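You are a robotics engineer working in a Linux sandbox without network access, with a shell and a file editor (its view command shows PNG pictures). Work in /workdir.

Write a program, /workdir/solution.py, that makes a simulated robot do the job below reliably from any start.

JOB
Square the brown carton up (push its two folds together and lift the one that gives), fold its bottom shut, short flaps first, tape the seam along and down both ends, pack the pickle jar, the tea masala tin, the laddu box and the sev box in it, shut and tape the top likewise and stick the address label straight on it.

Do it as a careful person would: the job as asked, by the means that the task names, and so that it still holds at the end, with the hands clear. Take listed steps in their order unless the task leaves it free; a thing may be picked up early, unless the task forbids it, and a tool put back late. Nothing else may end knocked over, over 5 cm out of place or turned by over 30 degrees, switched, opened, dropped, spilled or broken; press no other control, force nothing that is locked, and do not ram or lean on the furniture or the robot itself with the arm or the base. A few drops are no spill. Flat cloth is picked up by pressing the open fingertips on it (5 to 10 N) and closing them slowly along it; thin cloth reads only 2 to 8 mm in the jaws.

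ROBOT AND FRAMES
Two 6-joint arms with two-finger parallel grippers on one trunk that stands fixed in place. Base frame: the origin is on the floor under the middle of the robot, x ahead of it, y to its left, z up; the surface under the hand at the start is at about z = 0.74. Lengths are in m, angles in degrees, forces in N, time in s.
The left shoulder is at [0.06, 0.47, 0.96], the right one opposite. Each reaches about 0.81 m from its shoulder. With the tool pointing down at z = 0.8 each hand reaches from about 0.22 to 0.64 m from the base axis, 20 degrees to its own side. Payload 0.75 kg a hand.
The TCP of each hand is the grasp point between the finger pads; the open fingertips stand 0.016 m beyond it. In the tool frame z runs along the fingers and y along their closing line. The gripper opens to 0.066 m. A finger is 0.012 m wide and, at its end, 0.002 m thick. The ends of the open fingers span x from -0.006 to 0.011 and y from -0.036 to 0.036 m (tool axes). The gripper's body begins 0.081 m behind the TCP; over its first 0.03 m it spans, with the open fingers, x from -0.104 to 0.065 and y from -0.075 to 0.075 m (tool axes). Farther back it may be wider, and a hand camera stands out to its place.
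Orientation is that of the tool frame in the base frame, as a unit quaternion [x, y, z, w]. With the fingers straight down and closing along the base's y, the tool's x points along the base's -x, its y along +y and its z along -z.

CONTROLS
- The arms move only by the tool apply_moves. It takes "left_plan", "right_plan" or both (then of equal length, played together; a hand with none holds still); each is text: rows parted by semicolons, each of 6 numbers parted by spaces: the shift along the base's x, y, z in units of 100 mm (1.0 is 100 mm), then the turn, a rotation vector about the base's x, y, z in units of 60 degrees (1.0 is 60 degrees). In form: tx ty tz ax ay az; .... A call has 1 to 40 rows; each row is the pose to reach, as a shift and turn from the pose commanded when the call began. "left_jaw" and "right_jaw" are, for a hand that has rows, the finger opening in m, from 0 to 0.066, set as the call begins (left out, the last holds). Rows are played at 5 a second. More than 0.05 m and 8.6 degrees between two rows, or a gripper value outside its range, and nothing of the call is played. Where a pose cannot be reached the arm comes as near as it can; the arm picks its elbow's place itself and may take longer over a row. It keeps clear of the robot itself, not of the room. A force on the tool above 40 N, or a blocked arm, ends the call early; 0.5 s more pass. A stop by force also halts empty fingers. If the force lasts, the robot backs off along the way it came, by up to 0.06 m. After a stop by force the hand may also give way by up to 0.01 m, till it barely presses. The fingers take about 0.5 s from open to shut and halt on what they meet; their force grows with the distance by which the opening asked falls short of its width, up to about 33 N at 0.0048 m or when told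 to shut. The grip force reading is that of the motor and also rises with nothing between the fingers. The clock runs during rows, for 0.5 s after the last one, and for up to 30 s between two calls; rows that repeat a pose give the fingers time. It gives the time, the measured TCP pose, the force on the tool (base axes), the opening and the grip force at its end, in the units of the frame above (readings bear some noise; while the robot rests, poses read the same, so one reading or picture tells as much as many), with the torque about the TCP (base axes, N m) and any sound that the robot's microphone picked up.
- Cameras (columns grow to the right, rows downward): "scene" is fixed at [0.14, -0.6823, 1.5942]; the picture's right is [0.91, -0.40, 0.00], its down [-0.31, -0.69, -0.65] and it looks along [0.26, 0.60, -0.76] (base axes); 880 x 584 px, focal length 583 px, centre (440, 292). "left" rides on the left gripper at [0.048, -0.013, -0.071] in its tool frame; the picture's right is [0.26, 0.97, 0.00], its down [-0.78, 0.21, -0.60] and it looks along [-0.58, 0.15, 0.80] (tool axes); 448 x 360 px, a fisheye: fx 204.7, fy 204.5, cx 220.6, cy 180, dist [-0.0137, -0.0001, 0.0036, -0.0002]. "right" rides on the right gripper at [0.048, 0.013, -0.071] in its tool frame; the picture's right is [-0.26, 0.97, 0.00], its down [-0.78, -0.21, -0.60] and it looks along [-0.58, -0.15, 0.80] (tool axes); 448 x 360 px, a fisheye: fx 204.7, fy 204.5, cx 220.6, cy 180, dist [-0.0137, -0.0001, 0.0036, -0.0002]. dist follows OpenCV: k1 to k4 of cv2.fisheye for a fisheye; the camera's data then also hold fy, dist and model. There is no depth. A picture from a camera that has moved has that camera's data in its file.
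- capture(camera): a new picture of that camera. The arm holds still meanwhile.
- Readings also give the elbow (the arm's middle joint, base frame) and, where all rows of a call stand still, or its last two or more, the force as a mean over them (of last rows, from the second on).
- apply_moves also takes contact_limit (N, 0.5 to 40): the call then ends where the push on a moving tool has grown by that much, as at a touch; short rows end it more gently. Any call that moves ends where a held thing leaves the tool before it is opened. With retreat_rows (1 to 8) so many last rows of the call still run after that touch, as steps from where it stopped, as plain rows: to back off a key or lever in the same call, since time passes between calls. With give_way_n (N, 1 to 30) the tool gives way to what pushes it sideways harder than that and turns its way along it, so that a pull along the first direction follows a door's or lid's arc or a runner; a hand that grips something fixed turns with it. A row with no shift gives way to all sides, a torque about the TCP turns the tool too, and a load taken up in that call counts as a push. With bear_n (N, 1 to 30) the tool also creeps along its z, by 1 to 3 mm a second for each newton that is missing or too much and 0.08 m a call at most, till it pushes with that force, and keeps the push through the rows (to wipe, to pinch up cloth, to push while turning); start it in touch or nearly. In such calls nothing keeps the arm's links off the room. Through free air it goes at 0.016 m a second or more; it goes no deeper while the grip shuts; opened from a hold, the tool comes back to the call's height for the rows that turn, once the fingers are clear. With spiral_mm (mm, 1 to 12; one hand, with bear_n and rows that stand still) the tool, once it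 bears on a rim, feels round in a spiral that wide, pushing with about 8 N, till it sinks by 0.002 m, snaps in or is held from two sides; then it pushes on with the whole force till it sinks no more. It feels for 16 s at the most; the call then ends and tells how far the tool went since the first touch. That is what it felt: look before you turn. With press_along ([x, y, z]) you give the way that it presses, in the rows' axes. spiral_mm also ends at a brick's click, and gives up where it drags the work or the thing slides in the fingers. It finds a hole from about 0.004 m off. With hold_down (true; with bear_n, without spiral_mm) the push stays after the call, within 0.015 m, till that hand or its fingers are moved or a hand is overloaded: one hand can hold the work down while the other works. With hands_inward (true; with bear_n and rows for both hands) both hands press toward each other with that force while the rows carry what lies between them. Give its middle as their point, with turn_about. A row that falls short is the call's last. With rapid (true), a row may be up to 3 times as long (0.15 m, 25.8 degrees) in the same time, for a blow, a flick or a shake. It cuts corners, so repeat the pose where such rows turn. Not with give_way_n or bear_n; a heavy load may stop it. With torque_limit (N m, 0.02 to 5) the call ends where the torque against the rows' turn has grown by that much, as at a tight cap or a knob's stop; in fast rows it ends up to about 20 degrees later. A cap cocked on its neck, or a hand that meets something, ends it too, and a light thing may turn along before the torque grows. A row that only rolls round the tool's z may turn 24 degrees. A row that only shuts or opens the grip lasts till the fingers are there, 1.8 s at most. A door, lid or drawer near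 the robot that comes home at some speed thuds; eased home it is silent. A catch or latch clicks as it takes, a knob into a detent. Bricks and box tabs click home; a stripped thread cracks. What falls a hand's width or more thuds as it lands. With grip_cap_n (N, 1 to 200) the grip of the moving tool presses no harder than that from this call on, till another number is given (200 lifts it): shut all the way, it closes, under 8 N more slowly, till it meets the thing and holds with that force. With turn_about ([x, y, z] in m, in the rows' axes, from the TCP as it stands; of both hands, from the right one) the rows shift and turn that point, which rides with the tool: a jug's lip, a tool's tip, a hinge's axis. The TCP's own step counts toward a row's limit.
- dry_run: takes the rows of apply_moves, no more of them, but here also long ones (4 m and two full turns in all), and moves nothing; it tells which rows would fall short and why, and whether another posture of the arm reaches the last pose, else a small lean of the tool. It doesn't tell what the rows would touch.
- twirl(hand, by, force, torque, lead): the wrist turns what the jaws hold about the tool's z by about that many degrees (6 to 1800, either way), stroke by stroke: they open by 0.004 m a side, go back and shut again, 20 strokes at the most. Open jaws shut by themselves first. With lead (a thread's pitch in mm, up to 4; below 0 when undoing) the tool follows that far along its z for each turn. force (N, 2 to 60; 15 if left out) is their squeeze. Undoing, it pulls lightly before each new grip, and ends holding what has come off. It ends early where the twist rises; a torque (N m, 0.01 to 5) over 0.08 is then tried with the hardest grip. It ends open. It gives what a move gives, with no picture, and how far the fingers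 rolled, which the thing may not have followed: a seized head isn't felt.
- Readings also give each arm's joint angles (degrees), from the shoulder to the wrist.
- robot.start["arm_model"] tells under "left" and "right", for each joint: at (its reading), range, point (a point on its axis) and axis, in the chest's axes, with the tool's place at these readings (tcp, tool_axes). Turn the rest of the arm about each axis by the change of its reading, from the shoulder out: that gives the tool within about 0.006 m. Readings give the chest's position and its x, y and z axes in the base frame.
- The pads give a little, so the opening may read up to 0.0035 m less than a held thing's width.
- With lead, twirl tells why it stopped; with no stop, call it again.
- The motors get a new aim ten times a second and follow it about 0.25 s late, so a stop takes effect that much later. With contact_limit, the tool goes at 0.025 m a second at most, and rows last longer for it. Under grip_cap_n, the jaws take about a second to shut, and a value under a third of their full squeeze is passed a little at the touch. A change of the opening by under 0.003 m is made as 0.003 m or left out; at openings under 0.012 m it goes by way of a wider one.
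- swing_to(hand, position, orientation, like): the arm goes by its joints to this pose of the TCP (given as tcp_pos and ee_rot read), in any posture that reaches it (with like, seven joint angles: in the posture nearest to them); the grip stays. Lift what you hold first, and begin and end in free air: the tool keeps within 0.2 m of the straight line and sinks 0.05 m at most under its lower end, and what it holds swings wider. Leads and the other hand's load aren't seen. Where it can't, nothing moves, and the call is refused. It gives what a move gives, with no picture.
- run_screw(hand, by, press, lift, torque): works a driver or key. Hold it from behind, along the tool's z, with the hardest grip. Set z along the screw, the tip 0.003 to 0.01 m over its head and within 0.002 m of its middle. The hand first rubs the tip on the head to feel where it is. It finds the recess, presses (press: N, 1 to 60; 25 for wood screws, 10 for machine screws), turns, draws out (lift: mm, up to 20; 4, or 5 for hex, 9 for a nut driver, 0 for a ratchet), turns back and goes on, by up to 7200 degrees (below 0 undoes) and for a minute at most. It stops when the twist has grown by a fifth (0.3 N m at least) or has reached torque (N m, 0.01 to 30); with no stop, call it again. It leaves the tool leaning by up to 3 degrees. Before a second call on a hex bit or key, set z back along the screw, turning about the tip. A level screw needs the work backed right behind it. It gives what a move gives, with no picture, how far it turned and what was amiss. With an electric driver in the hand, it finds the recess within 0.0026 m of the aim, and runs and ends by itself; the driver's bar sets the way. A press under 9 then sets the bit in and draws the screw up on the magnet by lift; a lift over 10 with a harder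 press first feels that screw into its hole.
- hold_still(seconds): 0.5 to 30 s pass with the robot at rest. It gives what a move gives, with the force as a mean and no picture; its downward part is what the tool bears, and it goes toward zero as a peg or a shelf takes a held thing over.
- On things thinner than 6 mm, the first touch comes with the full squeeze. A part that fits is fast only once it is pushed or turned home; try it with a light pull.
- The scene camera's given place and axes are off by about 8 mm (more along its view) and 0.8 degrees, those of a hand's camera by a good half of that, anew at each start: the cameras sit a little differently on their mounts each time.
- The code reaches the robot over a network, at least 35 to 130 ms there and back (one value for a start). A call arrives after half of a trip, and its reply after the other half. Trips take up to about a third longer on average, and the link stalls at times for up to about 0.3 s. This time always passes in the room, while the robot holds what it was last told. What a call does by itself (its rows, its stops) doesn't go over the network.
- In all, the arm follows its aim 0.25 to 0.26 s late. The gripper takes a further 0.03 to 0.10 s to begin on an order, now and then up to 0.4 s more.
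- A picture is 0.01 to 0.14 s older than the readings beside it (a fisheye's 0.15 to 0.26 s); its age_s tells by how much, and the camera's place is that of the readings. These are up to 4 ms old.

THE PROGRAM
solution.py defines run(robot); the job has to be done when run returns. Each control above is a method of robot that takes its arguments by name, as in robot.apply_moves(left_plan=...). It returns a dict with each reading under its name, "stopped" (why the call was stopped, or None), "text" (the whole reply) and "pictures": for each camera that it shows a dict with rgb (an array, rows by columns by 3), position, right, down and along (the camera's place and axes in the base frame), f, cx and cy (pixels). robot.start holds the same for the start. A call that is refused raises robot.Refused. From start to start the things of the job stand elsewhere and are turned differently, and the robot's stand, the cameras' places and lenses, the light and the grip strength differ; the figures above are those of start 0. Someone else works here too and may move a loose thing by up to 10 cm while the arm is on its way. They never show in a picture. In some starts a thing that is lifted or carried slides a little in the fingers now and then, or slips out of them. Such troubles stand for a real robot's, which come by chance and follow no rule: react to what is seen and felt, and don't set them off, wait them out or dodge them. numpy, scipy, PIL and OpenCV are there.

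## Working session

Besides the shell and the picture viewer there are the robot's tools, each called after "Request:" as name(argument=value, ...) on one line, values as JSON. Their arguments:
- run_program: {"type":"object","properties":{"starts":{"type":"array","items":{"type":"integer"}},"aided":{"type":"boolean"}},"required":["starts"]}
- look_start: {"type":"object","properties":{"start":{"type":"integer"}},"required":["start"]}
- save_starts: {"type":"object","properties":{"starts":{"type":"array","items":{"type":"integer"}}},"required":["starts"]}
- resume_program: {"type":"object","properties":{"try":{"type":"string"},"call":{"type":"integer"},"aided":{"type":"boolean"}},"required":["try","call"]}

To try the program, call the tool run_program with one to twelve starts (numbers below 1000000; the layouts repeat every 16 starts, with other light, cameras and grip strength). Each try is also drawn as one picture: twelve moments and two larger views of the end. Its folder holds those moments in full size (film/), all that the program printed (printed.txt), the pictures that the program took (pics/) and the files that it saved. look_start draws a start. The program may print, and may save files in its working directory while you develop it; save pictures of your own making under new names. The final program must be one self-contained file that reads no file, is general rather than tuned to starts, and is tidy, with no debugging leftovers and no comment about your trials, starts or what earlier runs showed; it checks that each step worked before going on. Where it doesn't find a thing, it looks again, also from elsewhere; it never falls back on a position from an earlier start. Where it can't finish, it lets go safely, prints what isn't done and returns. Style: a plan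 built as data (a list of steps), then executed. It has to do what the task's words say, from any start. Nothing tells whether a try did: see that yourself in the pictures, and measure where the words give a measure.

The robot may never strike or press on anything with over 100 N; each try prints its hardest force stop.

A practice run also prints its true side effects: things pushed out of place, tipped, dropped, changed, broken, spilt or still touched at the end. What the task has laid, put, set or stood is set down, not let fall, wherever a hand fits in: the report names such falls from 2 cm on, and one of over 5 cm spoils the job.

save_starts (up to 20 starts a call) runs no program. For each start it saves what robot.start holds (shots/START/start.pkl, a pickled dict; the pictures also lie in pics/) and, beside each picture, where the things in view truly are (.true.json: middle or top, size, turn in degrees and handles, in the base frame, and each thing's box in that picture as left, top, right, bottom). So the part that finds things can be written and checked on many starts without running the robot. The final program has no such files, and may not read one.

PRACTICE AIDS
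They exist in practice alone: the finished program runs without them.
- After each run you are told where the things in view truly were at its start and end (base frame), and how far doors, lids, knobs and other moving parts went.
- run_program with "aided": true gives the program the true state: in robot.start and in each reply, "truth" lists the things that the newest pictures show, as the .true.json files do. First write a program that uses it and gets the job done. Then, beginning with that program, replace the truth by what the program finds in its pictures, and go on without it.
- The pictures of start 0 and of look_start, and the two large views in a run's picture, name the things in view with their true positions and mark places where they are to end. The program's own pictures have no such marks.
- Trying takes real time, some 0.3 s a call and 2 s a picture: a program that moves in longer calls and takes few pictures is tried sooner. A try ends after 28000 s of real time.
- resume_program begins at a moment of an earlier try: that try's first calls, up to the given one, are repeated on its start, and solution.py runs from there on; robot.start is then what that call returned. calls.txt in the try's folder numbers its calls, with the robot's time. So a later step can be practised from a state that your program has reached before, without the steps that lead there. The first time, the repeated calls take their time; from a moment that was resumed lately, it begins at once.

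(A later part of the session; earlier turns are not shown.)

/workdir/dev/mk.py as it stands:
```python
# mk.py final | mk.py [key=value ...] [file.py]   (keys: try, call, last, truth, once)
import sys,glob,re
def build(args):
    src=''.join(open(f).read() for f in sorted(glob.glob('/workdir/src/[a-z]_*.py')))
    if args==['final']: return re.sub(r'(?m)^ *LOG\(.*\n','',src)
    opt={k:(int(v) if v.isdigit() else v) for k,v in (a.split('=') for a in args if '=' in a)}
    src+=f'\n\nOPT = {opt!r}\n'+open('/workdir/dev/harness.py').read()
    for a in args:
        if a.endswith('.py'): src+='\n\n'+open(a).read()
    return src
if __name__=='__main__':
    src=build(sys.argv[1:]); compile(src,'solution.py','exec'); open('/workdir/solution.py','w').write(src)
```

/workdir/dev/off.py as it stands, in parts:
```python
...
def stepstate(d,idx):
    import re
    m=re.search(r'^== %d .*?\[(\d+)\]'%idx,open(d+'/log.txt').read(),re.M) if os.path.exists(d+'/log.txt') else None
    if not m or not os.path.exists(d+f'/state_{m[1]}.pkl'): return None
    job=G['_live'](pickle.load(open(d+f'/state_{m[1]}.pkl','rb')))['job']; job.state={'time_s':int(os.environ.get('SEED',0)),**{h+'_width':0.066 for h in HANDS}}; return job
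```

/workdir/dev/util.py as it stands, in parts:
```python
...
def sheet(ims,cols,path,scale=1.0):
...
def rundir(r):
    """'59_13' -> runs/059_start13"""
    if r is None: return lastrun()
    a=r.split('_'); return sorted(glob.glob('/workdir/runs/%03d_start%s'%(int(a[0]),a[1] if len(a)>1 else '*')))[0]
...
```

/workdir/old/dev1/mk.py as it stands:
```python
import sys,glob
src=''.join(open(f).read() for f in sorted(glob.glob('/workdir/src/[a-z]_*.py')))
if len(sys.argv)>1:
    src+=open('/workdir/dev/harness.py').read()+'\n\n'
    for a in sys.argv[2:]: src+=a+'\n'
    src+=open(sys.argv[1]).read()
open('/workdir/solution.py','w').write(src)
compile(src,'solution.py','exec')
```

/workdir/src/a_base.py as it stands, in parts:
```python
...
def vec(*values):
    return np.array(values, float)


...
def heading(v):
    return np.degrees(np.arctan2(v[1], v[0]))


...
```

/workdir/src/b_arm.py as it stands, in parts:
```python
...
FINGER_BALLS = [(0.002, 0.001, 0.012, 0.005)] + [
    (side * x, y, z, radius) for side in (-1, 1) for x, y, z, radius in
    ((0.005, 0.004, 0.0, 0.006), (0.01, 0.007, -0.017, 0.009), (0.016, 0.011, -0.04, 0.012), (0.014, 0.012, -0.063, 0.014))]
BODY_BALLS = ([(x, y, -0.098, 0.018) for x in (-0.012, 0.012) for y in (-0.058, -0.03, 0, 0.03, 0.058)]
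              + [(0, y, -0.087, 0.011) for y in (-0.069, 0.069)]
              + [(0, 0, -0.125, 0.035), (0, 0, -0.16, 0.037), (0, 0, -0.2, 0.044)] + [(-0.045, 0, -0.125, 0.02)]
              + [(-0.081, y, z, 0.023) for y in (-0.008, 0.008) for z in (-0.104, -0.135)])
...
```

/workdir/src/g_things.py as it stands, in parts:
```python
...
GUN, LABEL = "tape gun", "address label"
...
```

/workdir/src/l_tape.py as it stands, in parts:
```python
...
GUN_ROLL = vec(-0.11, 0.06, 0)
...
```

View /workdir/runs/097_start306/film.png

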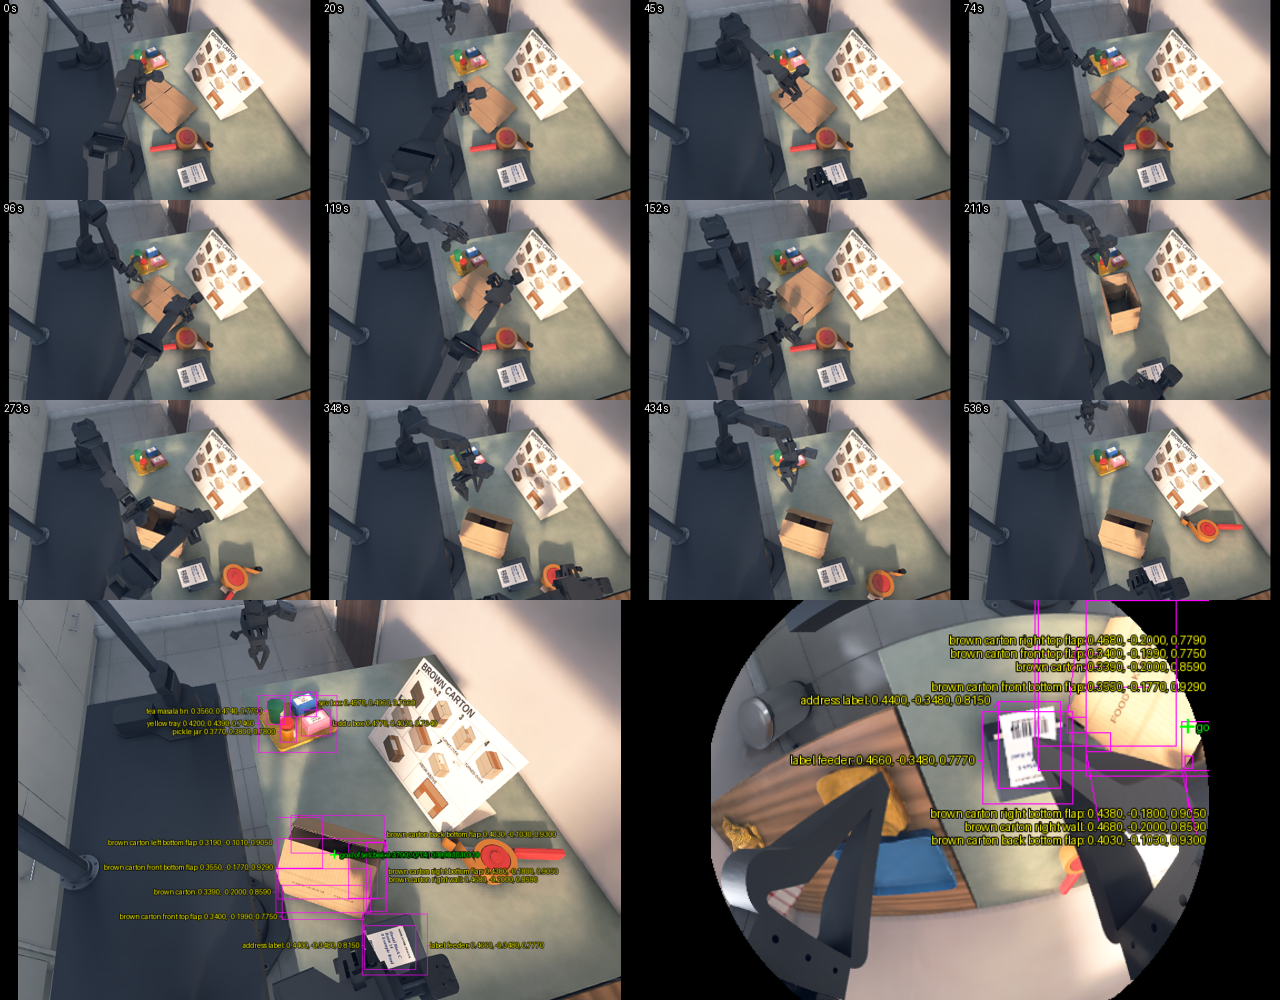

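```bash
cd /workdir/runs/097_start306; tail -75 calls.txt | cut -c1-150; ls pics | grep png | tail -45 | tr '\n' ' '; ls film
```

```text
171 384.7 s apply_moves
172 384.9 s capture
173 390.0 s apply_moves
174 390.1 s capture
175 391.4 s apply_moves
176 392.8 s apply_moves
177 393.7 s apply_moves
178 395.9 s hold_still
179 397.5 s apply_moves
180 398.8 s apply_moves
181 402.1 s apply_moves
182 406.9 s apply_moves
183 411.0 s apply_moves
184 411.1 s capture
185 411.2 s capture
186 417.9 s apply_moves
187 418.0 s capture
188 423.2 s apply_moves
189 423.3 s capture
190 424.7 s apply_moves
191 426.1 s apply_moves
192 428.7 s apply_moves
193 430.8 s hold_still
194 432.5 s apply_moves
195 433.8 s apply_moves
196 437.0 s apply_moves
197 441.9 s apply_moves
198 446.0 s apply_moves
199 446.1 s capture
200 446.2 s capture
201 453.2 s apply_moves
202 453.3 s capture
203 458.5 s apply_moves
204 458.6 s capture
205 459.9 s apply_moves
206 461.4 s apply_moves
207 463.6 s apply_moves
208 465.4 s apply_moves
209 465.5 s capture
210 473.0 s apply_moves
211 473.1 s capture
212 475.6 s apply_moves
213 478.2 s apply_moves
214 479.9 s apply_moves
215 482.0 s hold_still
216 483.6 s apply_moves
217 484.9 s apply_moves
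218 488.9 s apply_moves
219 491.5 s apply_moves
220 495.6 s apply_moves
221 495.7 s capture
222 495.8 s capture
223 502.4 s apply_moves
224 502.5 s capture
225 505.6 s apply_moves
226 505.8 s capture
227 507.8 s apply_moves
228 507.9 s capture
229 511.0 s apply_moves
230 511.1 s capture
231 514.2 s apply_moves
232 514.3 s capture
233 516.4 s apply_moves
234 516.5 s capture
235 519.7 s apply_moves
236 519.8 s capture
237 522.6 s apply_moves
238 522.8 s capture
239 525.0 s apply_moves
240 525.1 s capture
241 528.3 s hold_still
242 529.7 s apply_moves
243 531.1 s apply_moves
244 534.3 s apply_moves
245 536.2 s apply_moves
120_right.png 122_right.png 124_right.png 127_right.png 135_right.png 141_right.png 144_left.png 145_right.png 154_left.png 155_right.png 157_left.png 158_right.png 164_left.png 165_right.png 168_left.png 169_right.png 186_left.png 187_right.png 190_right.png 192_right.png 204_left.png 205_right.png 207_right.png 210_right.png 221_left.png 222_right.png 224_right.png 226_right.png 237_left.png 238_right.png 240_right.png 243_right.png 248_right.png 250_right.png 261_left.png 262_right.png 264_right.png 266_right.png 268_right.png 271_right.png 273_right.png 275_right.png 277_right.png 279_right.png 281_right.png 00_0s.png
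01_20s.png
02_45s.png
03_74s.png
04_96s.png
05_119s.png
06_152s.png
07_211s.png
08_273s.png
09_348s.png
10_434s.png
11_536s.png
```

```bash
cd /workdir; cat src/g_things.py; grep -n "def sheet" -A22 dev/off.py
```

```text
# ---------------------------------------------------------------- the other things

JAR, TIN, LADDU, SEV = GOODS = ("pickle jar", "tea masala tin", "laddu box", "sev box")
GUN, LABEL = "tape gun", "address label"
TRAY = TABLE + 0.004
LABEL_SIZE = vec(0.114, 0.076, 0.0006)

# The hand that looks after a thing, the height of its frame at rest, the turns it may have and its parts from the bottom up.
Thing = namedtuple("Thing", "hand level yaws parts")
THINGS = {
    JAR: Thing("left", TRAY + 0.036, [0], [drum((0, 0, 0), 0.026, 0.072), drum((0, 0, 0.029), 0.0225, 0.014, "red")]),
    TIN: Thing("left", TRAY + 0.035, [0], [drum((0, 0, 0), 0.028, 0.07), drum((0, 0, 0.03), 0.028, 0.01, "green")]),
    LADDU: Thing("left", TRAY + 0.02, [0, 60, 120], [block((0, 0, 0), (0.05, 0.085, 0.04), "pink")]),
    SEV: Thing("left", TRAY + 0.0225, [0, 60, 120], [block((0, 0, 0), (0.045, 0.08, 0.045), "blue")]),
    GUN: Thing("right", TABLE + 0.029, [-30, -10, 10, 30], [
        block((-0.02, 0.008, 0), (0.066, 0.042, 0.052)), block((-0.11, 0.04, -0.027), (0.16, 0.06, 0.004)),
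        Solid(Pose((-0.235, 0.034, -0.001), turn(Y, 90)), (0.014, 0.011, 0.065), 0.006, "red"),
        drum((-0.11, 0.0605, 0), 0.052, 0.048, "orange"), drum((-0.11, 0.0605, 0.0235), 0.0365, 0.002, "red")]),
    LABEL: Thing("right", TABLE + 0.075, [-30, -10, 10, 30], [
        block((-0.03, 0, -0.004), (0.008, 0.1, 0.006)), block((0.0275, 0, -0.038), (0.107, 0.117, 0.074), "slate"),
        block((0, 0, 0), LABEL_SIZE, "white")]),
}
ZONES = {"left": (vec(0.46, 0.33), (0.2, 0.26)), "right": (vec(0.44, -0.38), (0.24, 0.26))}


def parts_at(name, pose):
    return [part.placed(pose) for part in THINGS[name].parts]


def focus(name):
    """The middle of the parts by which a thing is known, in its own frame."""
    return np.mean([part.pose.p for part in THINGS[name].parts if part.colour], axis=0)


def find_thing(views, name, near=None, reach=0.12):
    """Where a thing rests, within reach of a pose or anywhere on its side of the table, and how well it fits there."""
    thing = THINGS[name]
    middle, half = (near @ focus(name), (reach, reach)) if near else ZONES[thing.hand]

    def pose(x, y, yaw, z=thing.level):
        return flat_pose(x, y, yaw, z) @ Pose(focus(name) * (-1, -1, 0))

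    def score(values):
        within = (np.abs(values[:2] - middle[:2]) < np.add(half, 0.06)).all()
        return overlap(views, parts_at(name, pose(*values))) if within else -np.inf
    grid = product(*(middle[i] + np.arange(-half[i], half[i] + 0.001, 0.02) for i in (0, 1)),
                   thing.yaws if reach else [heading(near.R[:, 0])])
    rough = max((climb(score, start, (0.015, 0.015, 15)) for start in sorted(grid, key=score)[-4:]), key=lambda c: c[1])[0]
    values, quality = fit_edges(views, lambda values: parts_at(name, pose(*values)), (*rough, thing.level),
                                vec(0.01, 0.01, 10, 0.003))
    return pose(*values[:3], np.clip(values[3], thing.level - 0.007, thing.level + 0.005)), quality


def find_held(view, name, expected, pivot, spread):
    """The pose of a thing in the hand, given how far it may have shifted in its own axes and turned about a point of it."""
    def pose(values):
        return expected @ Pose(pivot).nudged(values) @ Pose(-pivot)
    rough = climb(lambda values: overlap([view], parts_at(name, pose(values))) - 3 * np.sum((values / spread) ** 2),
                  np.zeros(6), spread)[0]
    values, quality = fit_edges([view], lambda values: parts_at(name, pose(values)), rough, spread)
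    return pose(values), quality


def find_table_edge(views):
    """A point of the table's front edge and the direction from it across the table."""
    edge = []
    for view in views:
        table, points = from_above(view, view.colours["table"] * (1 - view.hidden), TABLE, (0.29, 0.0), (0.13, 0.4), 0.004)
        seen = from_above(view, 1.0 - view.hidden, TABLE, (0.29, 0.0), (0.13, 0.4), 0.004)[0] > 0.99
        for column, shown, line in zip(table.T > 0.5, seen.T, points.swapaxes(0, 1)):
            first = int(np.argmax(np.convolve(column, np.ones(5), "valid") == 5))
            if first > 3 and shown[first - 4:first].all():
                edge.append(line[first])
    if len(edge) < 20:
        return None
    edge = np.array(edge)
    lines = [Pose(point, turn(Z, yaw)) for point in edge[::4] for yaw in np.arange(-20, 20.1, 2)]
    return max(lines, key=lambda line: (np.abs((edge - line.p) @ line.R[:, 0]) < 0.005).sum())


def find_table_top(views):
    """The outline of as much of the table's right side as the pictures show."""
    layers = [from_above(view, view.colours["table"] * (1 - view.hidden), TABLE, (0.55, -0.45), (0.37, 0.35), 0.005)
              for view in views]
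    patches = ndimage.label(ndimage.binary_opening(np.max([layer for layer, _ in layers], 0) > 0.3, iterations=2))[0]
    largest = patches == 1 + np.bincount(patches.ravel(), minlength=2)[1:].argmax()
    return cv2.convexHull(layers[0][1][largest][:, :2].astype(np.float32))
```

```bash
cd /workdir/dev; cat > /tmp/t.py <<'E'
from off import *
d='/workdir/runs/097_start306/pics/'
sheet([d+f'{n}_right.png' for n in (187,190,192,205,207,210,222,224,226,238,240,243,248,250,262,264)],4,'/tmp/a.png')
E
PYTHONPATH=/workdir/dev:$PYTHONPATH python3 /tmp/t.py; sed -n 150,172p ../runs/097_start306/calls.txt
```

```text
150 335.4 s hold_still
151 337.6 s apply_moves
152 341.8 s apply_moves
153 341.9 s capture
154 342.0 s capture
155 348.1 s apply_moves
156 348.2 s capture
157 353.8 s apply_moves
158 353.9 s capture
159 355.2 s apply_moves
160 356.6 s apply_moves
161 358.8 s apply_moves
162 361.1 s apply_moves
163 363.2 s hold_still
164 364.8 s apply_moves
165 366.1 s apply_moves
166 369.4 s apply_moves
167 374.4 s apply_moves
168 378.4 s apply_moves
169 378.6 s capture
170 378.7 s capture
171 384.7 s apply_moves
172 384.9 s capture
```

View /tmp/a.png

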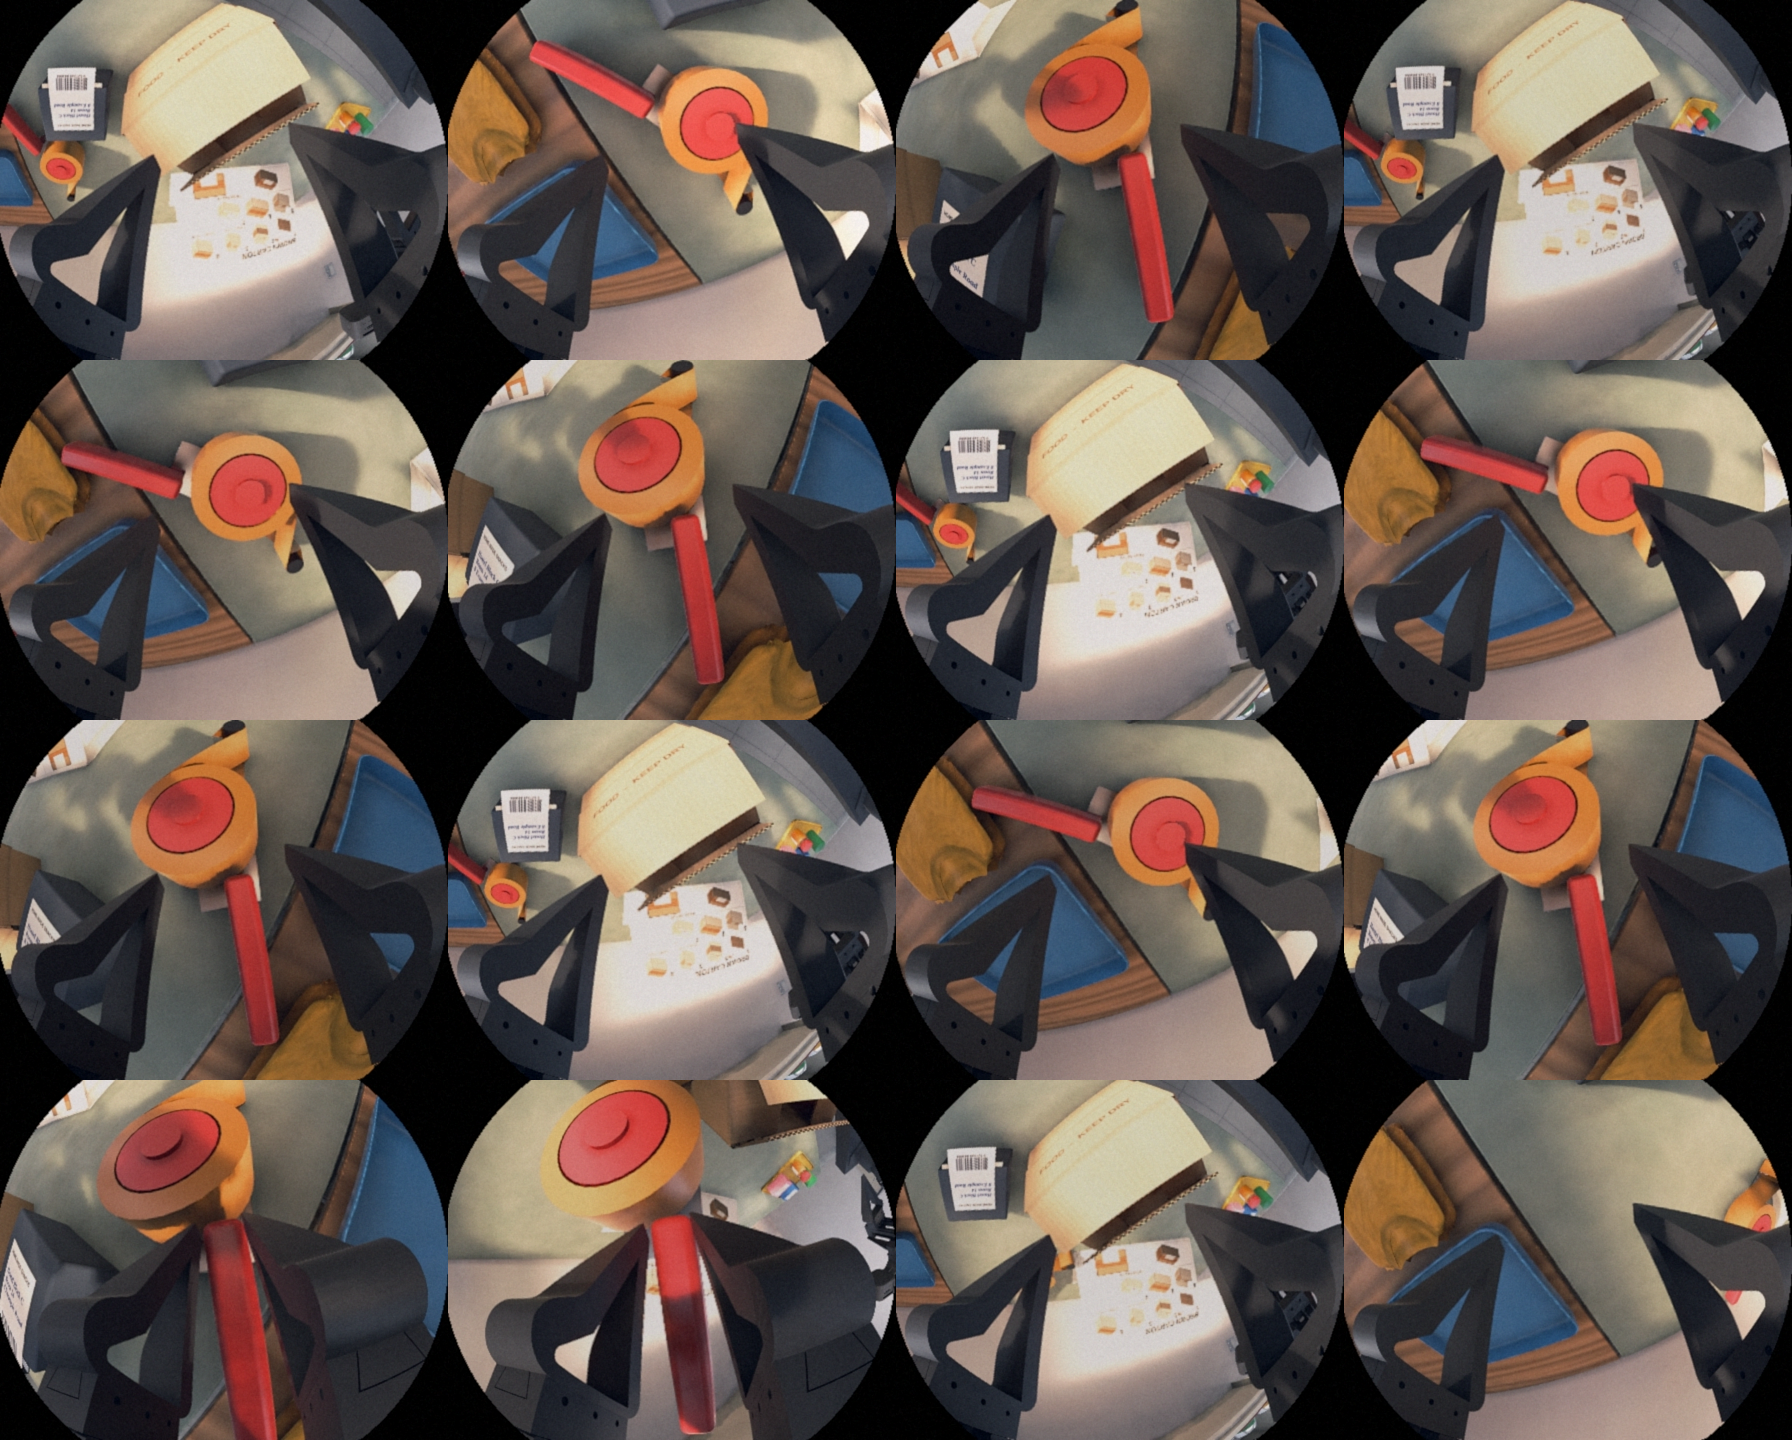

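```bash
cd /workdir/runs/097_start309; tail -62 calls.txt | tr '\n' ';' | sed 's/apply_moves/mv/g'; echo; ls pics | grep png | tail -24 | tr '\n' ' '; ls film
```

```text
388 869.3 s mv;389 870.8 s mv;390 875.5 s mv;391 877.7 s mv;392 881.9 s mv;393 887.0 s mv;394 887.1 s capture;395 890.8 s mv;396 890.8 s capture;397 893.3 s mv;398 897.7 s mv;399 899.5 s mv;400 904.1 s mv;401 905.2 s mv;402 912.1 s mv;403 914.1 s hold_still;404 915.7 s mv;405 916.9 s mv;406 917.9 s mv;407 924.1 s mv;408 928.1 s mv;409 928.1 s capture;410 928.2 s capture;411 930.8 s mv;412 930.9 s capture;413 933.0 s mv;414 933.0 s capture;415 935.9 s hold_still;416 937.3 s mv;417 938.5 s mv;418 941.7 s mv;419 943.1 s mv;420 947.1 s mv;421 947.1 s capture;422 947.2 s capture;423 950.0 s mv;424 950.1 s capture;425 953.0 s hold_still;426 954.4 s mv;427 955.6 s mv;428 958.8 s mv;429 960.2 s mv;430 964.1 s mv;431 964.2 s capture;432 964.2 s capture;433 967.0 s mv;434 967.1 s capture;435 970.0 s hold_still;436 971.4 s mv;437 972.6 s mv;438 975.9 s mv;439 977.2 s mv;440 981.2 s mv;441 981.2 s capture;442 981.4 s capture;443 984.1 s mv;444 984.2 s capture;445 987.1 s hold_still;446 988.5 s mv;447 989.8 s mv;448 993.0 s mv;449 994.4 s mv;
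399_right.png 402_left.png 403_right.png 419_left.png 420_right.png 422_right.png 424_right.png 429_right.png 431_right.png 443_right.png 445_right.png 459_left.png 460_right.png 462_right.png 464_right.png 471_left.png 472_right.png 474_right.png 482_left.png 483_right.png 485_right.png 492_left.png 493_right.png 495_right.png 00_0s.png
01_33s.png
02_58s.png
03_96s.png
04_146s.png
05_200s.png
06_295s.png
07_376s.png
08_558s.png
09_775s.png
10_869s.png
11_994s.png
```

View /workdir/runs/097_start309/film.png

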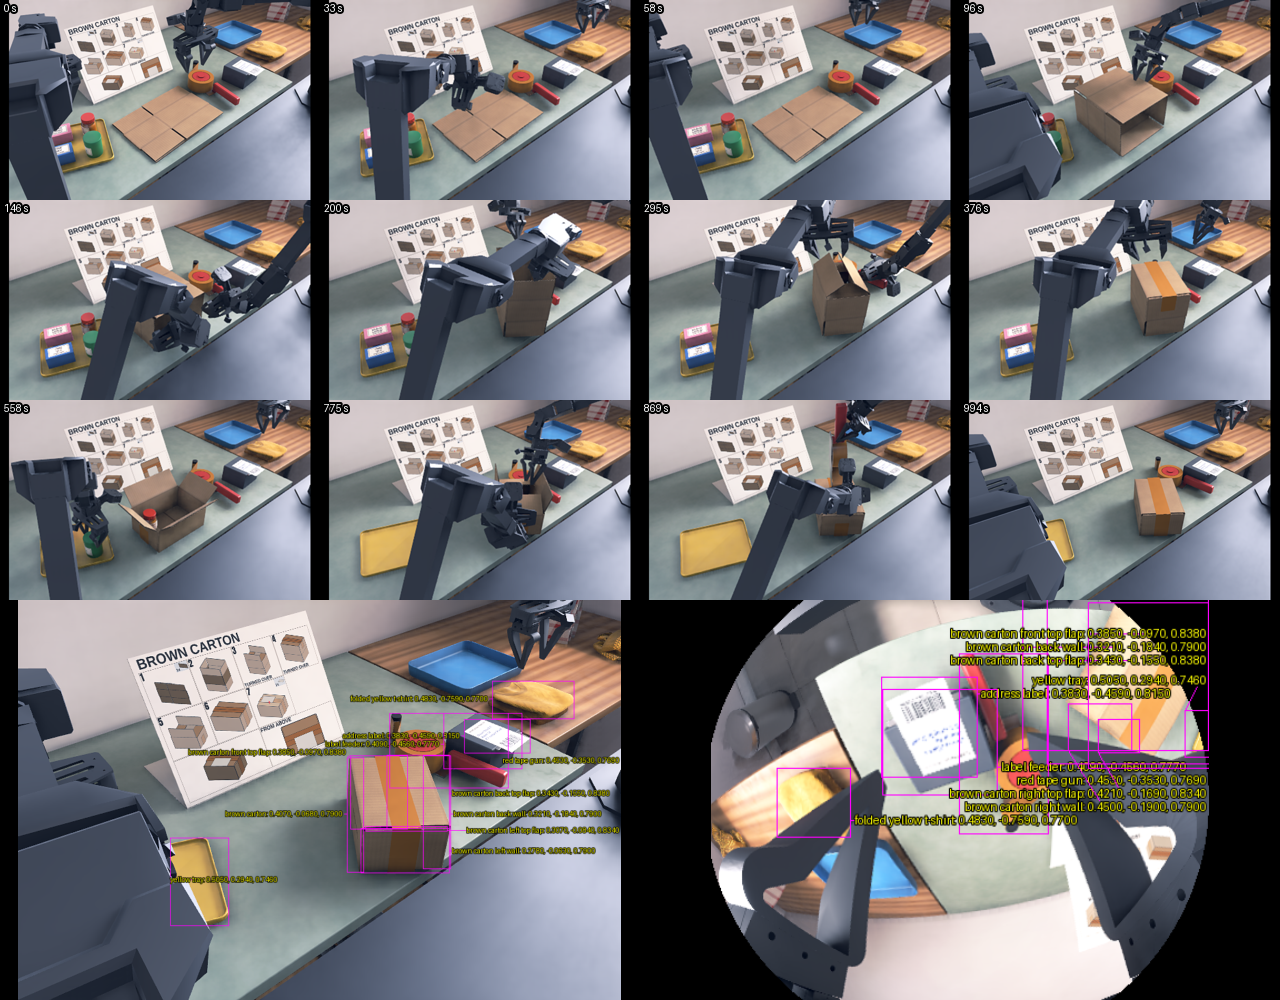

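```bash
cd /workdir/runs; for d in 0[789]*; do n=$(cat $d/printed.txt $d/log.txt 2>/dev/null | grep -c "left the tool\|slipped"); [ "$n" != 0 ] && echo "$d: $(cat $d/log.txt $d/printed.txt 2>/dev/null | grep "left the tool\|slipped" | grep -v Hitch | cut -c1-170 | head -4 | tr '\n' '|')"; done | tail -40; ls | grep -c "^0[789]"
```

```text
076_start5:   [534] stopped: stopped in row 3 (right hand): the held thing left the tool; the commanded pose is now the measured one|!! [534] attempt 3 Slipped('a move was stopped in row 3 (right hand): the held thing left the tool') [('stick_label', 2040), ('take_label', 1994), ('_spied', 2347), ('mov|
078_start11:   [136] stopped: stopped in row 5 (left hand): the held thing left the tool; the commanded pose is now the measured one|!! [136] recovery 1 Slipped('a move was stopped in row 5 (left hand): the held thing left the tool') [('withdraw', 2265), ('park', 1250), ('travel', 538), ('_spied', 2504|
081_start4:   [332] stopped: stopped in row 5 (left hand): the held thing left the tool; the commanded pose is now the measured one|!! [332] attempt 1 Slipped('a move was stopped in row 5 (left hand): the held thing left the tool') [('pack', 2243), ('_spied', 2676), ('move', 434), ('_play', 636)]|
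083_start11:   [150] stopped: stopped in row 8 (right hand): the held thing left the tool; the commanded pose is now the measured one|!! [150] attempt 0 Slipped('a move was stopped in row 8 (right hand): the held thing left the tool') [('tape_seam', 2152), ('take_gun', 2103), ('_spied', 2721), ('move', |  [255] stopped: stopped in row 6 (left hand): the held thing left the tool; the commanded pose is now the measured one|!! [255] attempt 0 Slipped('a move was stopped in row 6 (left hand): the held thing left the tool') [('pack', 2287), ('_spied', 2721), ('move', 435), ('_play', 642)]|
083_start14:   [471] stopped: stopped in row 5 (right hand): the held thing left the tool; the commanded pose is now the measured one|!! [471] attempt 0 Slipped('a move was stopped in row 5 (right hand): the held thing left the tool') [('return_gun', 2080), ('put_gun_back', 2124), ('travel', 539), ('_sp|  [493] stopped: stopped in row 3 (right hand): the held thing left the tool; the commanded pose is now the measured one|!! [493] attempt 1 Slipped('a move was stopped in row 3 (right hand): the held thing left the tool') [('return_gun', 2080), ('put_gun_back', 2126), ('_spied', 2721), ('mo|
084_start45:   [167] stopped: stopped in row 6 (right hand): the held thing left the tool; the commanded pose is now the measured one|!! [167] attempt 0 Slipped('a move was stopped in row 6 (right hand): the held thing left the tool') [('tape_seam', 2152), ('take_gun', 2103), ('_spied', 2751), ('move', |  [185] stopped: stopped in row 5 (right hand): the held thing left the tool; the commanded pose is now the measured one|!! [185] attempt 1 Slipped('a move was stopped in row 5 (right hand): the held thing left the tool') [('tape_seam', 2153), ('travel', 539), ('_spied', 2751), ('move', 435|
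085_start33:   [449] stopped: stopped in row 6 (right hand): the held thing left the tool; the commanded pose is now the measured one|!! [449] attempt 0 Slipped('a move was stopped in row 6 (right hand): the held thing left the tool') [('stick_label', 2484), ('take_label', 2427), ('_spied', 2804), ('mov|
088_start75:   [150] stopped: stopped in row 5 (right hand): the held thing left the tool; the commanded pose is now the measured one|!! [150] attempt 0 Slipped('a move was stopped in row 5 (right hand): the held thing left the tool') [('tape_seam', 2223), ('travel', 539), ('_spied', 2821), ('move', 435|  [401] stopped: stopped in row 29 (right hand): the held thing left the tool; the commanded pose is now the measured one|!! [401] attempt 0 Slipped('a move was stopped in row 29 (right hand): the held thing left the tool') [('tape_seam', 2254), ('put_gun_back', 2191), ('travel', 539), ('_sp|
088_start76:   [333] stopped: stopped in row 4 (left hand): the held thing left the tool; the commanded pose is now the measured one|!! [333] attempt 0 Slipped('a move was stopped in row 4 (left hand): the held thing left the tool') [('pack', 2358), ('travel', 539), ('_spied', 2821), ('move', 435), ('_|
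093_start212:   [296] stopped: stopped in row 5 (left hand): the held thing left the tool; the commanded pose is now the measured one|!! [296] attempt 0 Slipped('a move was stopped in row 5 (left hand): the held thing left the tool') [('pack', 2379), ('_spied', 2844), ('move', 435), ('_play', 649)]|  [329] stopped: stopped in row 6 (left hand): the held thing left the tool; the commanded pose is now the measured one|!! [329] attempt 0 Slipped('a move was stopped in row 6 (left hand): the held thing left the tool') [('pack', 2379), ('_spied', 2844), ('move', 435), ('_play', 649)]|
093_start213:   [442] stopped: stopped in row 6 (right hand): the held thing left the tool; the commanded pose is now the measured one|!! [442] attempt 0 Slipped('a move was stopped in row 6 (right hand): the held thing left the tool') [('stick_label', 2523), ('take_label', 2466), ('_spied', 2844), ('mov|
094_start206:   [386] stopped: stopped in row 8 (right hand): the held thing left the tool; the commanded pose is now the measured one|!! [386] attempt 0 Slipped('a move was stopped in row 8 (right hand): the held thing left the tool') [('tape_seam', 2253), ('take_gun', 2193), ('_spied', 2863), ('move', |
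094_start216:   [107] stopped: stopped in row 7 (right hand): the held thing left the tool; the commanded pose is now the measured one|!! [107] attempt 0 Slipped('a move was stopped in row 7 (right hand): the held thing left the tool') [('clear_station', 2125), ('take_gun', 2193), ('_spied', 2863), ('mov|  [183] stopped: stopped in row 8 (right hand): the held thing left the tool; the commanded pose is now the measured one|!! [183] attempt 0 Slipped('a move was stopped in row 8 (right hand): the held thing left the tool') [('tape_seam', 2253), ('take_gun', 2193), ('_spied', 2863), ('move', |
097_start306: 
097_start309: 
097_start311: 
145
```

```bash
cd /workdir; cat src/a_base.py | sed -n 1,236p | grep -n "^def \|^class \|^[A-Z_]* = \|    def " ; cat src/b_arm.py | sed -n 1,108p | grep -n "def hand_balls" -A28; cat dev/off.py | head -70
```

```text
18:TABLE = 0.74
20:HANDS = ("left", "right")
23:class Failure(Exception):
27:class Slipped(Failure):
33:def vec(*values):
37:def unit(v):
41:def cos_sin(degrees):
45:def ramp(value, low, high):
49:def rotation(vector):
53:def turn(axis, degrees):
57:def rotvec(matrix):
61:def wrap(degrees, period=360.0):
65:def heading(v):
69:class Pose:
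72:    def __init__(self, p=(0, 0, 0), R=None):
76:    def __matmul__(self, other):
81:    def inv(self):
84:    def shifted(self, by):
87:    def ahead(self, distance):
90:    def turned(self, axis, degrees, about=None):
95:    def nudged(self, six):
98:    def to(self, other):
101:    def gap(self, other):
106:def flat_pose(x, y, yaw, z=TABLE):
110:def tool(point, along, closing):
117:class Solid:
123:    def __init__(self, pose, half, rounding=0.0, colour=None):
126:    def placed(self, pose):
129:    def ring(self):
134:    def corners(self):
138:    def distance(self, points):
145:    def range(self, eye, rays):
153:    def outline(self, eye, pitch):
169:def block(middle, size, colour=None):
173:def drum(middle, radius, height, colour=None):
179:class View:
182:    def __init__(self, picture):
194:    def colours(self):
198:    def murk(self):
203:    def evidence(self, colour):
214:    def shows(self, pixels):
217:    def hide(self, balls):
227:    def _bend(self, angle):
230:    def project(self, points, pose=None):
92:def hand_balls(hand, width):
93-    """Balls (x, y, z and radius, in the tool's frame) that cover a hand; those of the fingers come first."""
94-    fingers = [(x, side * (y + width / 2), z, radius) for side in (-1, 1) for x, y, z, radius in FINGER_BALLS]
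95-    return np.array(fingers + BODY_BALLS + [(0.05, -0.013 * SIDE[hand], z, 0.017) for z in (-0.083, -0.1)])
96-
97-
98-def arm_balls(hand, q, on_tool):
99-    points, _, pose = chain(hand, q)
100-    links = [(*(points[0] + t * (points[2] - points[0])), 0.045) for t in (0.6, 0.8, 1.0)]
101-    links += [(*(points[2] + t * (points[3] - points[2])), 0.036) for t in np.arange(1, 7) / 7]
102-    return np.r_[np.c_[pose @ on_tool[:, :3], on_tool[:, 3]], links]
103-
104-
105-def apart(a, b):
106-    """The least gap between two sets of balls, or between each pair of two series of sets."""
107-    gaps = np.linalg.norm(a[..., :, None, :3] - b[..., None, :, :3], axis=-1) - a[..., :, None, 3] - b[..., None, :, 3]
108-    return gaps.min((-1, -2), initial=1.0)
from util import *
import mk
G={'__name__':'x'}; exec(mk.build([]),G); G['LOG']=lambda *a:None; globals().update({k:v for k,v in G.items() if not k.startswith('__')})
def state(run,n):
    job=G['_live'](pickle.load(open(rundir(run)+f'/state_{n}.pkl','rb')))['job']; job.state={'time_s':int(os.environ.get('SEED',0)),**{h+'_width':0.066 for h in HANDS}}; return job
def fakejob(n):
    job=G['_live'](pickle.load(open(f'/workdir/tmp/fake/{n}/job.pkl','rb')))['job']; job.state={'time_s':int(os.environ.get('SEED',0)),**{h+'_width':0.066 for h in HANDS}}; return job
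def logged(run):
    f=open(rundir(run)+'/log.pkl','rb'); out={}
    while True:
        try: e=pickle.load(f)
        except EOFError: return out
        out[e['n']]=e
def contacts(job,hand,k=4):
    q=job.joints(hand)+job.errors[hand].values[:6]; b=job.balls(hand,[q])[0]; out=[]
    for name,solids in job.solids.items():
        for s in solids:
            d=s.distance(b[:,:3])-b[:,3]; out.append((round(d.min()*1000),name,int(d.argmin())))
    return sorted(out)[:k]
def stepstate(d,idx):
    import re
    m=re.search(r'^== %d .*?\[(\d+)\]'%idx,open(d+'/log.txt').read(),re.M) if os.path.exists(d+'/log.txt') else None
    if not m or not os.path.exists(d+f'/state_{m[1]}.pkl'): return None
    job=G['_live'](pickle.load(open(d+f'/state_{m[1]}.pkl','rb')))['job']; job.state={'time_s':int(os.environ.get('SEED',0)),**{h+'_width':0.066 for h in HANDS}}; return job
```

```bash
cd /workdir/dev; cat > /tmp/t.py <<'E'
from off import *
import json
d='/workdir/runs/097_start306/pics/'
sheet([d+f'{n}_right.png' for n in (141,192,210,226,243,248)],3,'/tmp/a.png')
for n in (127,135,141,192,210,226,243,248):
    j=json.load(open(d+f'{n}_right.json')); print(n,{k:np.round(v,3).tolist() for k,v in j.items() if k in('position','along','right')})
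E
PYTHONPATH=/workdir/dev:$PYTHONPATH python3 /tmp/t.py; ls /workdir/shots | tr '\n' ' '; python3 - <<'E'
import json,glob
for s in (2,5):
    for f in glob.glob(f'/workdir/shots/{s}/pics/*scene.true.json'):
        j=json.load(open(f))
        for t in (j if isinstance(j,list) else j.get('things',j)):
            if 'carton' not in str(t)[:60]: print(s,str(t)[:230])
E
```

```text
127 {'position': [0.381, -0.206, 0.928], 'right': [-0.053, -0.986, -0.162], 'along': [0.167, 0.151, -0.974]}
135 {'position': [0.548, -0.473, 0.908], 'right': [0.368, -0.912, -0.18], 'along': [0.081, 0.224, -0.971]}
141 {'position': [0.557, -0.474, 0.934], 'right': [0.371, -0.917, -0.149], 'along': [0.106, 0.201, -0.974]}
192 {'position': [0.556, -0.474, 0.928], 'right': [0.366, -0.92, -0.141], 'along': [0.066, 0.177, -0.982]}
210 {'position': [0.574, -0.507, 0.927], 'right': [0.531, -0.835, -0.144], 'along': [0.026, 0.186, -0.982]}
226 {'position': [0.58, -0.512, 0.926], 'right': [0.492, -0.858, -0.15], 'along': [0.035, 0.192, -0.981]}
243 {'position': [0.581, -0.512, 0.926], 'right': [0.495, -0.857, -0.144], 'along': [0.032, 0.184, -0.982]}
248 {'position': [0.571, -0.511, 0.893], 'right': [0.52, -0.839, -0.163], 'along': [0.026, 0.206, -0.978]}
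0 1 10 11 12 13 14 15 16 17 18 19 2 20 200 201 202 203 204 205 206 207 208 209 21 210 211 212 213 214 215 216 217 218 219 22 23 24 25 26 27 28 29 3 30 31 4 5 6 7 8 9 2 {'name': 'pickle jar', 'centre': [0.377, 0.381, 0.78], 'size': [0.052, 0.052, 0.072], 'yaw': 110.0, 'tilt': 0, 'foot_top_z': [0.744, 0.816], 'box': [400, 186, 423, 209]}
2 {'name': 'tea masala tin', 'centre': [0.356, 0.474, 0.779], 'size': [0.056, 0.056, 0.07], 'yaw': 96.0, 'tilt': 0, 'foot_top_z': [0.744, 0.814], 'box': [389, 148, 412, 171]}
2 {'name': 'laddu box', 'centre': [0.477, 0.402, 0.764], 'size': [0.05, 0.085, 0.04], 'yaw': 105.0, 'tilt': 0, 'foot_top_z': [0.744, 0.784], 'box': [436, 172, 474, 204]}
2 {'name': 'sev box', 'centre': [0.457, 0.496, 0.766], 'size': [0.045, 0.08, 0.045], 'yaw': 105.0, 'tilt': 0, 'foot_top_z': [0.744, 0.789], 'box': [423, 148, 460, 176]}
2 {'name': 'address label', 'centre': [0.44, -0.348, 0.815], 'size': [0.076, 0.114, 0.0], 'yaw': -90.0, 'tilt': 0, 'foot_top_z': [0.814, 0.816], 'box': [445, 472, 535, 536]}
2 {'name': 'yellow tray', 'centre': [0.42, 0.439, 0.746], 'size': [0.2, 0.22, 0.012], 'yaw': 102.0, 'tilt': 0, 'foot_top_z': [0.74, 0.752], 'box': [385, 154, 483, 221]}
5 {'name': 'pickle jar', 'centre': [0.531, 0.226, 0.78], 'size': [0.052, 0.052, 0.072], 'yaw': 168.0, 'tilt': 0, 'foot_top_z': [0.744, 0.816], 'box': [454, 186, 476, 222]}
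5 {'name': 'tea masala tin', 'centre': [0.441, 0.259, 0.779], 'size': [0.056, 0.056, 0.07], 'yaw': 154.0, 'tilt': 0, 'foot_top_z': [0.744, 0.814], 'box': [413, 182, 436, 220]}
5 {'name': 'laddu box', 'centre': [0.567, 0.322, 0.764], 'size': [0.05, 0.085, 0.04], 'yaw': 163.0, 'tilt': 0, 'foot_top_z': [0.744, 0.784], 'box': [458, 166, 479, 200]}
5 {'name': 'sev box', 'centre': [0.477, 0.356, 0.766], 'size': [0.045, 0.08, 0.045], 'yaw': 163.0, 'tilt': 0, 'foot_top_z': [0.744, 0.789], 'box': [420, 163, 440, 197]}
5 {'name': 'address label', 'centre': [0.383, -0.459, 0.815], 'size': [0.076, 0.114, 0.0], 'yaw': -84.0, 'tilt': 0, 'foot_top_z': [0.814, 0.816], 'box': [450, 460, 545, 539]}
5 {'name': 'yellow tray', 'centre': [0.505, 0.294, 0.746], 'size': [0.2, 0.22, 0.012], 'yaw': 160.0, 'tilt': 0, 'foot_top_z': [0.74, 0.752], 'box': [401, 169, 489, 232]}
```

View /tmp/a.png

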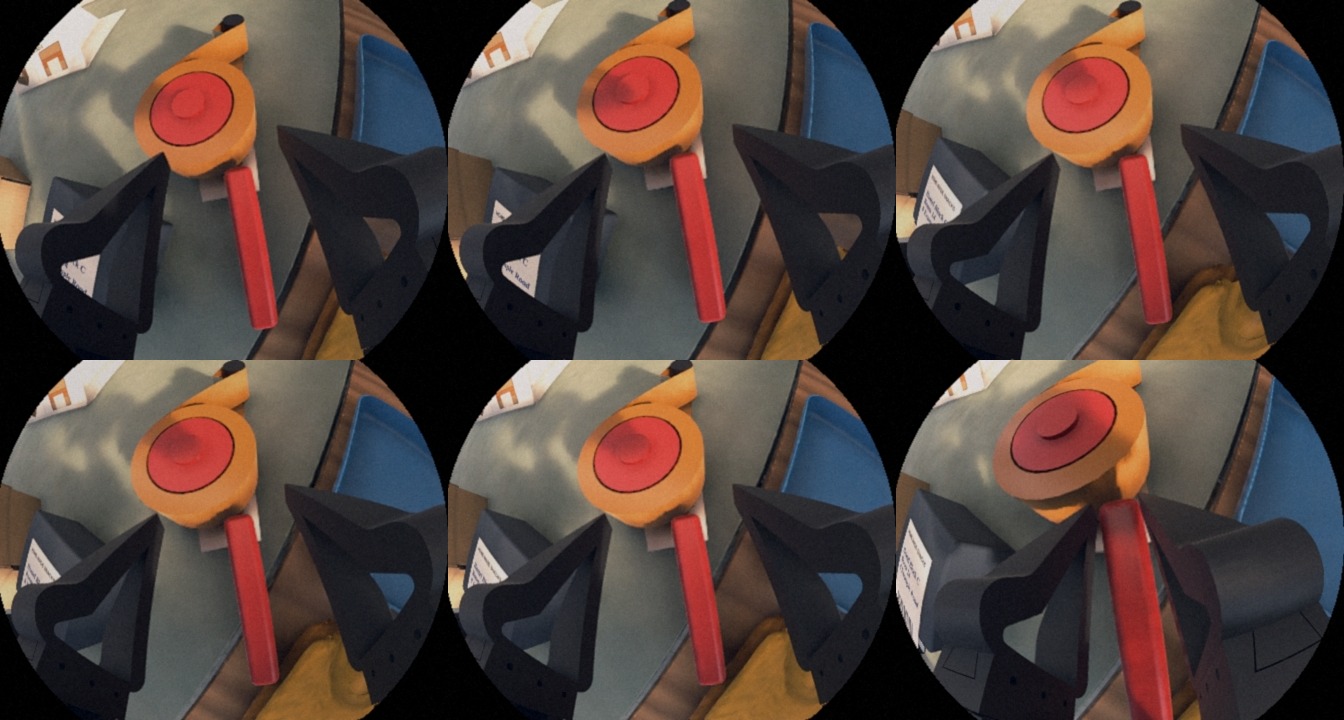

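```bash
cd /workdir; python3 dev/mk.py >/dev/null; cd dev; cat > /tmp/t.py <<'E'
from off import *
import json,glob,time
for s,run in ((2,'94_210'),(5,'93_213')):
    for f in glob.glob(f'/workdir/shots/{s}/pics/*.true.json'):
        j=json.load(open(f))
        for t in (j if isinstance(j,list) else j.get('things',j)):
            if 'gun' in t['name']: print(s,str(t)[:200])
    job=stepstate(rundir(run),2); p=job.places[GUN]; print((p@vec(-0.143,0.05,0)).round(3),(p@GUN_ROLL).round(3),heading(p.R[:,0]))
job=stepstate(rundir('93_213'),25)
print(job.carton, job.places[LABEL].p, job.places[GUN].p)
print(BODY_BALLS, FINGER_BALLS)
E
PYTHONPATH=/workdir/dev:$PYTHONPATH python3 /tmp/t.py; grep -n "def loadpic" -A12 util.py off.py | head -30; grep -n "def overlap" -A22 ../src/d_sight.py; sed -n 1,60p mk.py | head -70
```

```text
[ 0.446 -0.176  0.77 ] [ 0.479 -0.169  0.77 ] -5.513700747274093
[ 0.451 -0.287  0.766] [ 0.484 -0.28   0.766] -5.644273410673252
Carton(x=0.3664571979764257, y=-0.13472353948267726, yaw=-34.22152797984132, corner=90.0, near=90.0, far=90.0, left=90.0, right=90.0, roll=0.0, under=90.0, lift=0.0) [ 0.3839 -0.4617  0.8154] [ 0.7599 -0.468   0.7675]
[(-0.012, -0.058, -0.098, 0.018), (-0.012, -0.03, -0.098, 0.018), (-0.012, 0, -0.098, 0.018), (-0.012, 0.03, -0.098, 0.018), (-0.012, 0.058, -0.098, 0.018), (0.012, -0.058, -0.098, 0.018), (0.012, -0.03, -0.098, 0.018), (0.012, 0, -0.098, 0.018), (0.012, 0.03, -0.098, 0.018), (0.012, 0.058, -0.098, 0.018), (0, -0.069, -0.087, 0.011), (0, 0.069, -0.087, 0.011), (0, 0, -0.125, 0.035), (0, 0, -0.16, 0.037), (0, 0, -0.2, 0.044), (-0.045, 0, -0.125, 0.02), (-0.081, -0.008, -0.104, 0.023), (-0.081, -0.008, -0.135, 0.023), (-0.081, 0.008, -0.104, 0.023), (-0.081, 0.008, -0.135, 0.023)] [(0.002, 0.001, 0.012, 0.005),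 (-0.005, 0.004, 0.0, 0.006), (-0.01, 0.007, -0.017, 0.009), (-0.016, 0.011, -0.04, 0.012), (-0.014, 0.012, -0.063, 0.014), (0.005, 0.004, 0.0, 0.006), (0.01, 0.007, -0.017, 0.009), (0.016, 0.011, -0.04, 0.012), (0.014, 0.012, -0.063, 0.014)]
util.py:13:def loadpic(path):
util.py-14-    d=json.load(open(path[:-4]+'.json')); d['rgb']=np.array(Image.open(path).convert('RGB')); return d
util.py-15-def truth(start):
util.py-16-    T={}
util.py-17-    for c in ['scene','left','right']:
util.py-18-        for t in json.load(open(f'/workdir/shots/{start}/pics/000_{c}.true.json'))['things']: T[t['name']]=t
util.py-19-    return T
util.py-20-def sheet(ims,cols,path,scale=1.0):
util.py-21-    ims=[np.array(Image.open(i).convert('RGB')) if isinstance(i,str) else i for i in ims]
util.py-22-    ims=[cv2.resize(i,None,fx=scale,fy=scale,interpolation=cv2.INTER_CUBIC if scale>1 else cv2.INTER_AREA) if scale!=1 else i for i in ims]
util.py-23-    h=max(i.shape[0] for i in ims); w=max(i.shape[1] for i in ims)
util.py-24-    rows=(len(ims)+cols-1)//cols
util.py-25-    W=np.zeros((rows*h,cols*w,3),np.uint8)
81:def overlap(views, solids):
82-    """How much of the pictures the solids account for: pixels of their colour count for them, others against."""
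83-    solids = [solid for solid in solids if solid.colour]
84-    corners = [solid.corners() for solid in solids]
85-    colours = list(dict.fromkeys(solid.colour for solid in solids))
86-    total = 0.0
87-    for view in views:
88-        pixels = np.clip(8 * view.project(np.concatenate(corners)) - 4, -3e4, 3e4).astype(np.int32)
89-        painted = np.zeros(view.evidence(colours[0]).shape, np.uint8)
90-        for solid, points in zip(solids, np.split(pixels, np.cumsum([len(c) for c in corners]))):
91-            cv2.fillConvexPoly(painted, cv2.convexHull(points), 1 + colours.index(solid.colour), shift=4)
92-        total += sum(view.evidence(colour)[painted == 1 + i].sum() for i, colour in enumerate(colours))
93-    return total
94-
95-
96-def climb(score, values, steps):
97-    """Betters the values one at a time, in ever smaller steps."""
98-    values, best = np.array(values, float), score(values)
99-    for size in (1.0, 0.5, 0.25, 0.12):
100-        for _ in range(8):
101-            before = best
102-            for move in np.r_[np.diag(steps), -np.diag(steps)] * size:
103-                trial = score(values + move)
# mk.py final | mk.py [key=value ...] [file.py]   (keys: try, call, last, truth, once)
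import sys,glob,re
def build(args):
    src=''.join(open(f).read() for f in sorted(glob.glob('/workdir/src/[a-z]_*.py')))
    if args==['final']: return re.sub(r'(?m)^ *LOG\(.*\n','',src)
    opt={k:(int(v) if v.isdigit() else v) for k,v in (a.split('=') for a in args if '=' in a)}
    src+=f'\n\nOPT = {opt!r}\n'+open('/workdir/dev/harness.py').read()
    for a in args:
        if a.endswith('.py'): src+='\n\n'+open(a).read()
    return src
if __name__=='__main__':
    src=build(sys.argv[1:]); compile(src,'solution.py','exec'); open('/workdir/solution.py','w').write(src)
```

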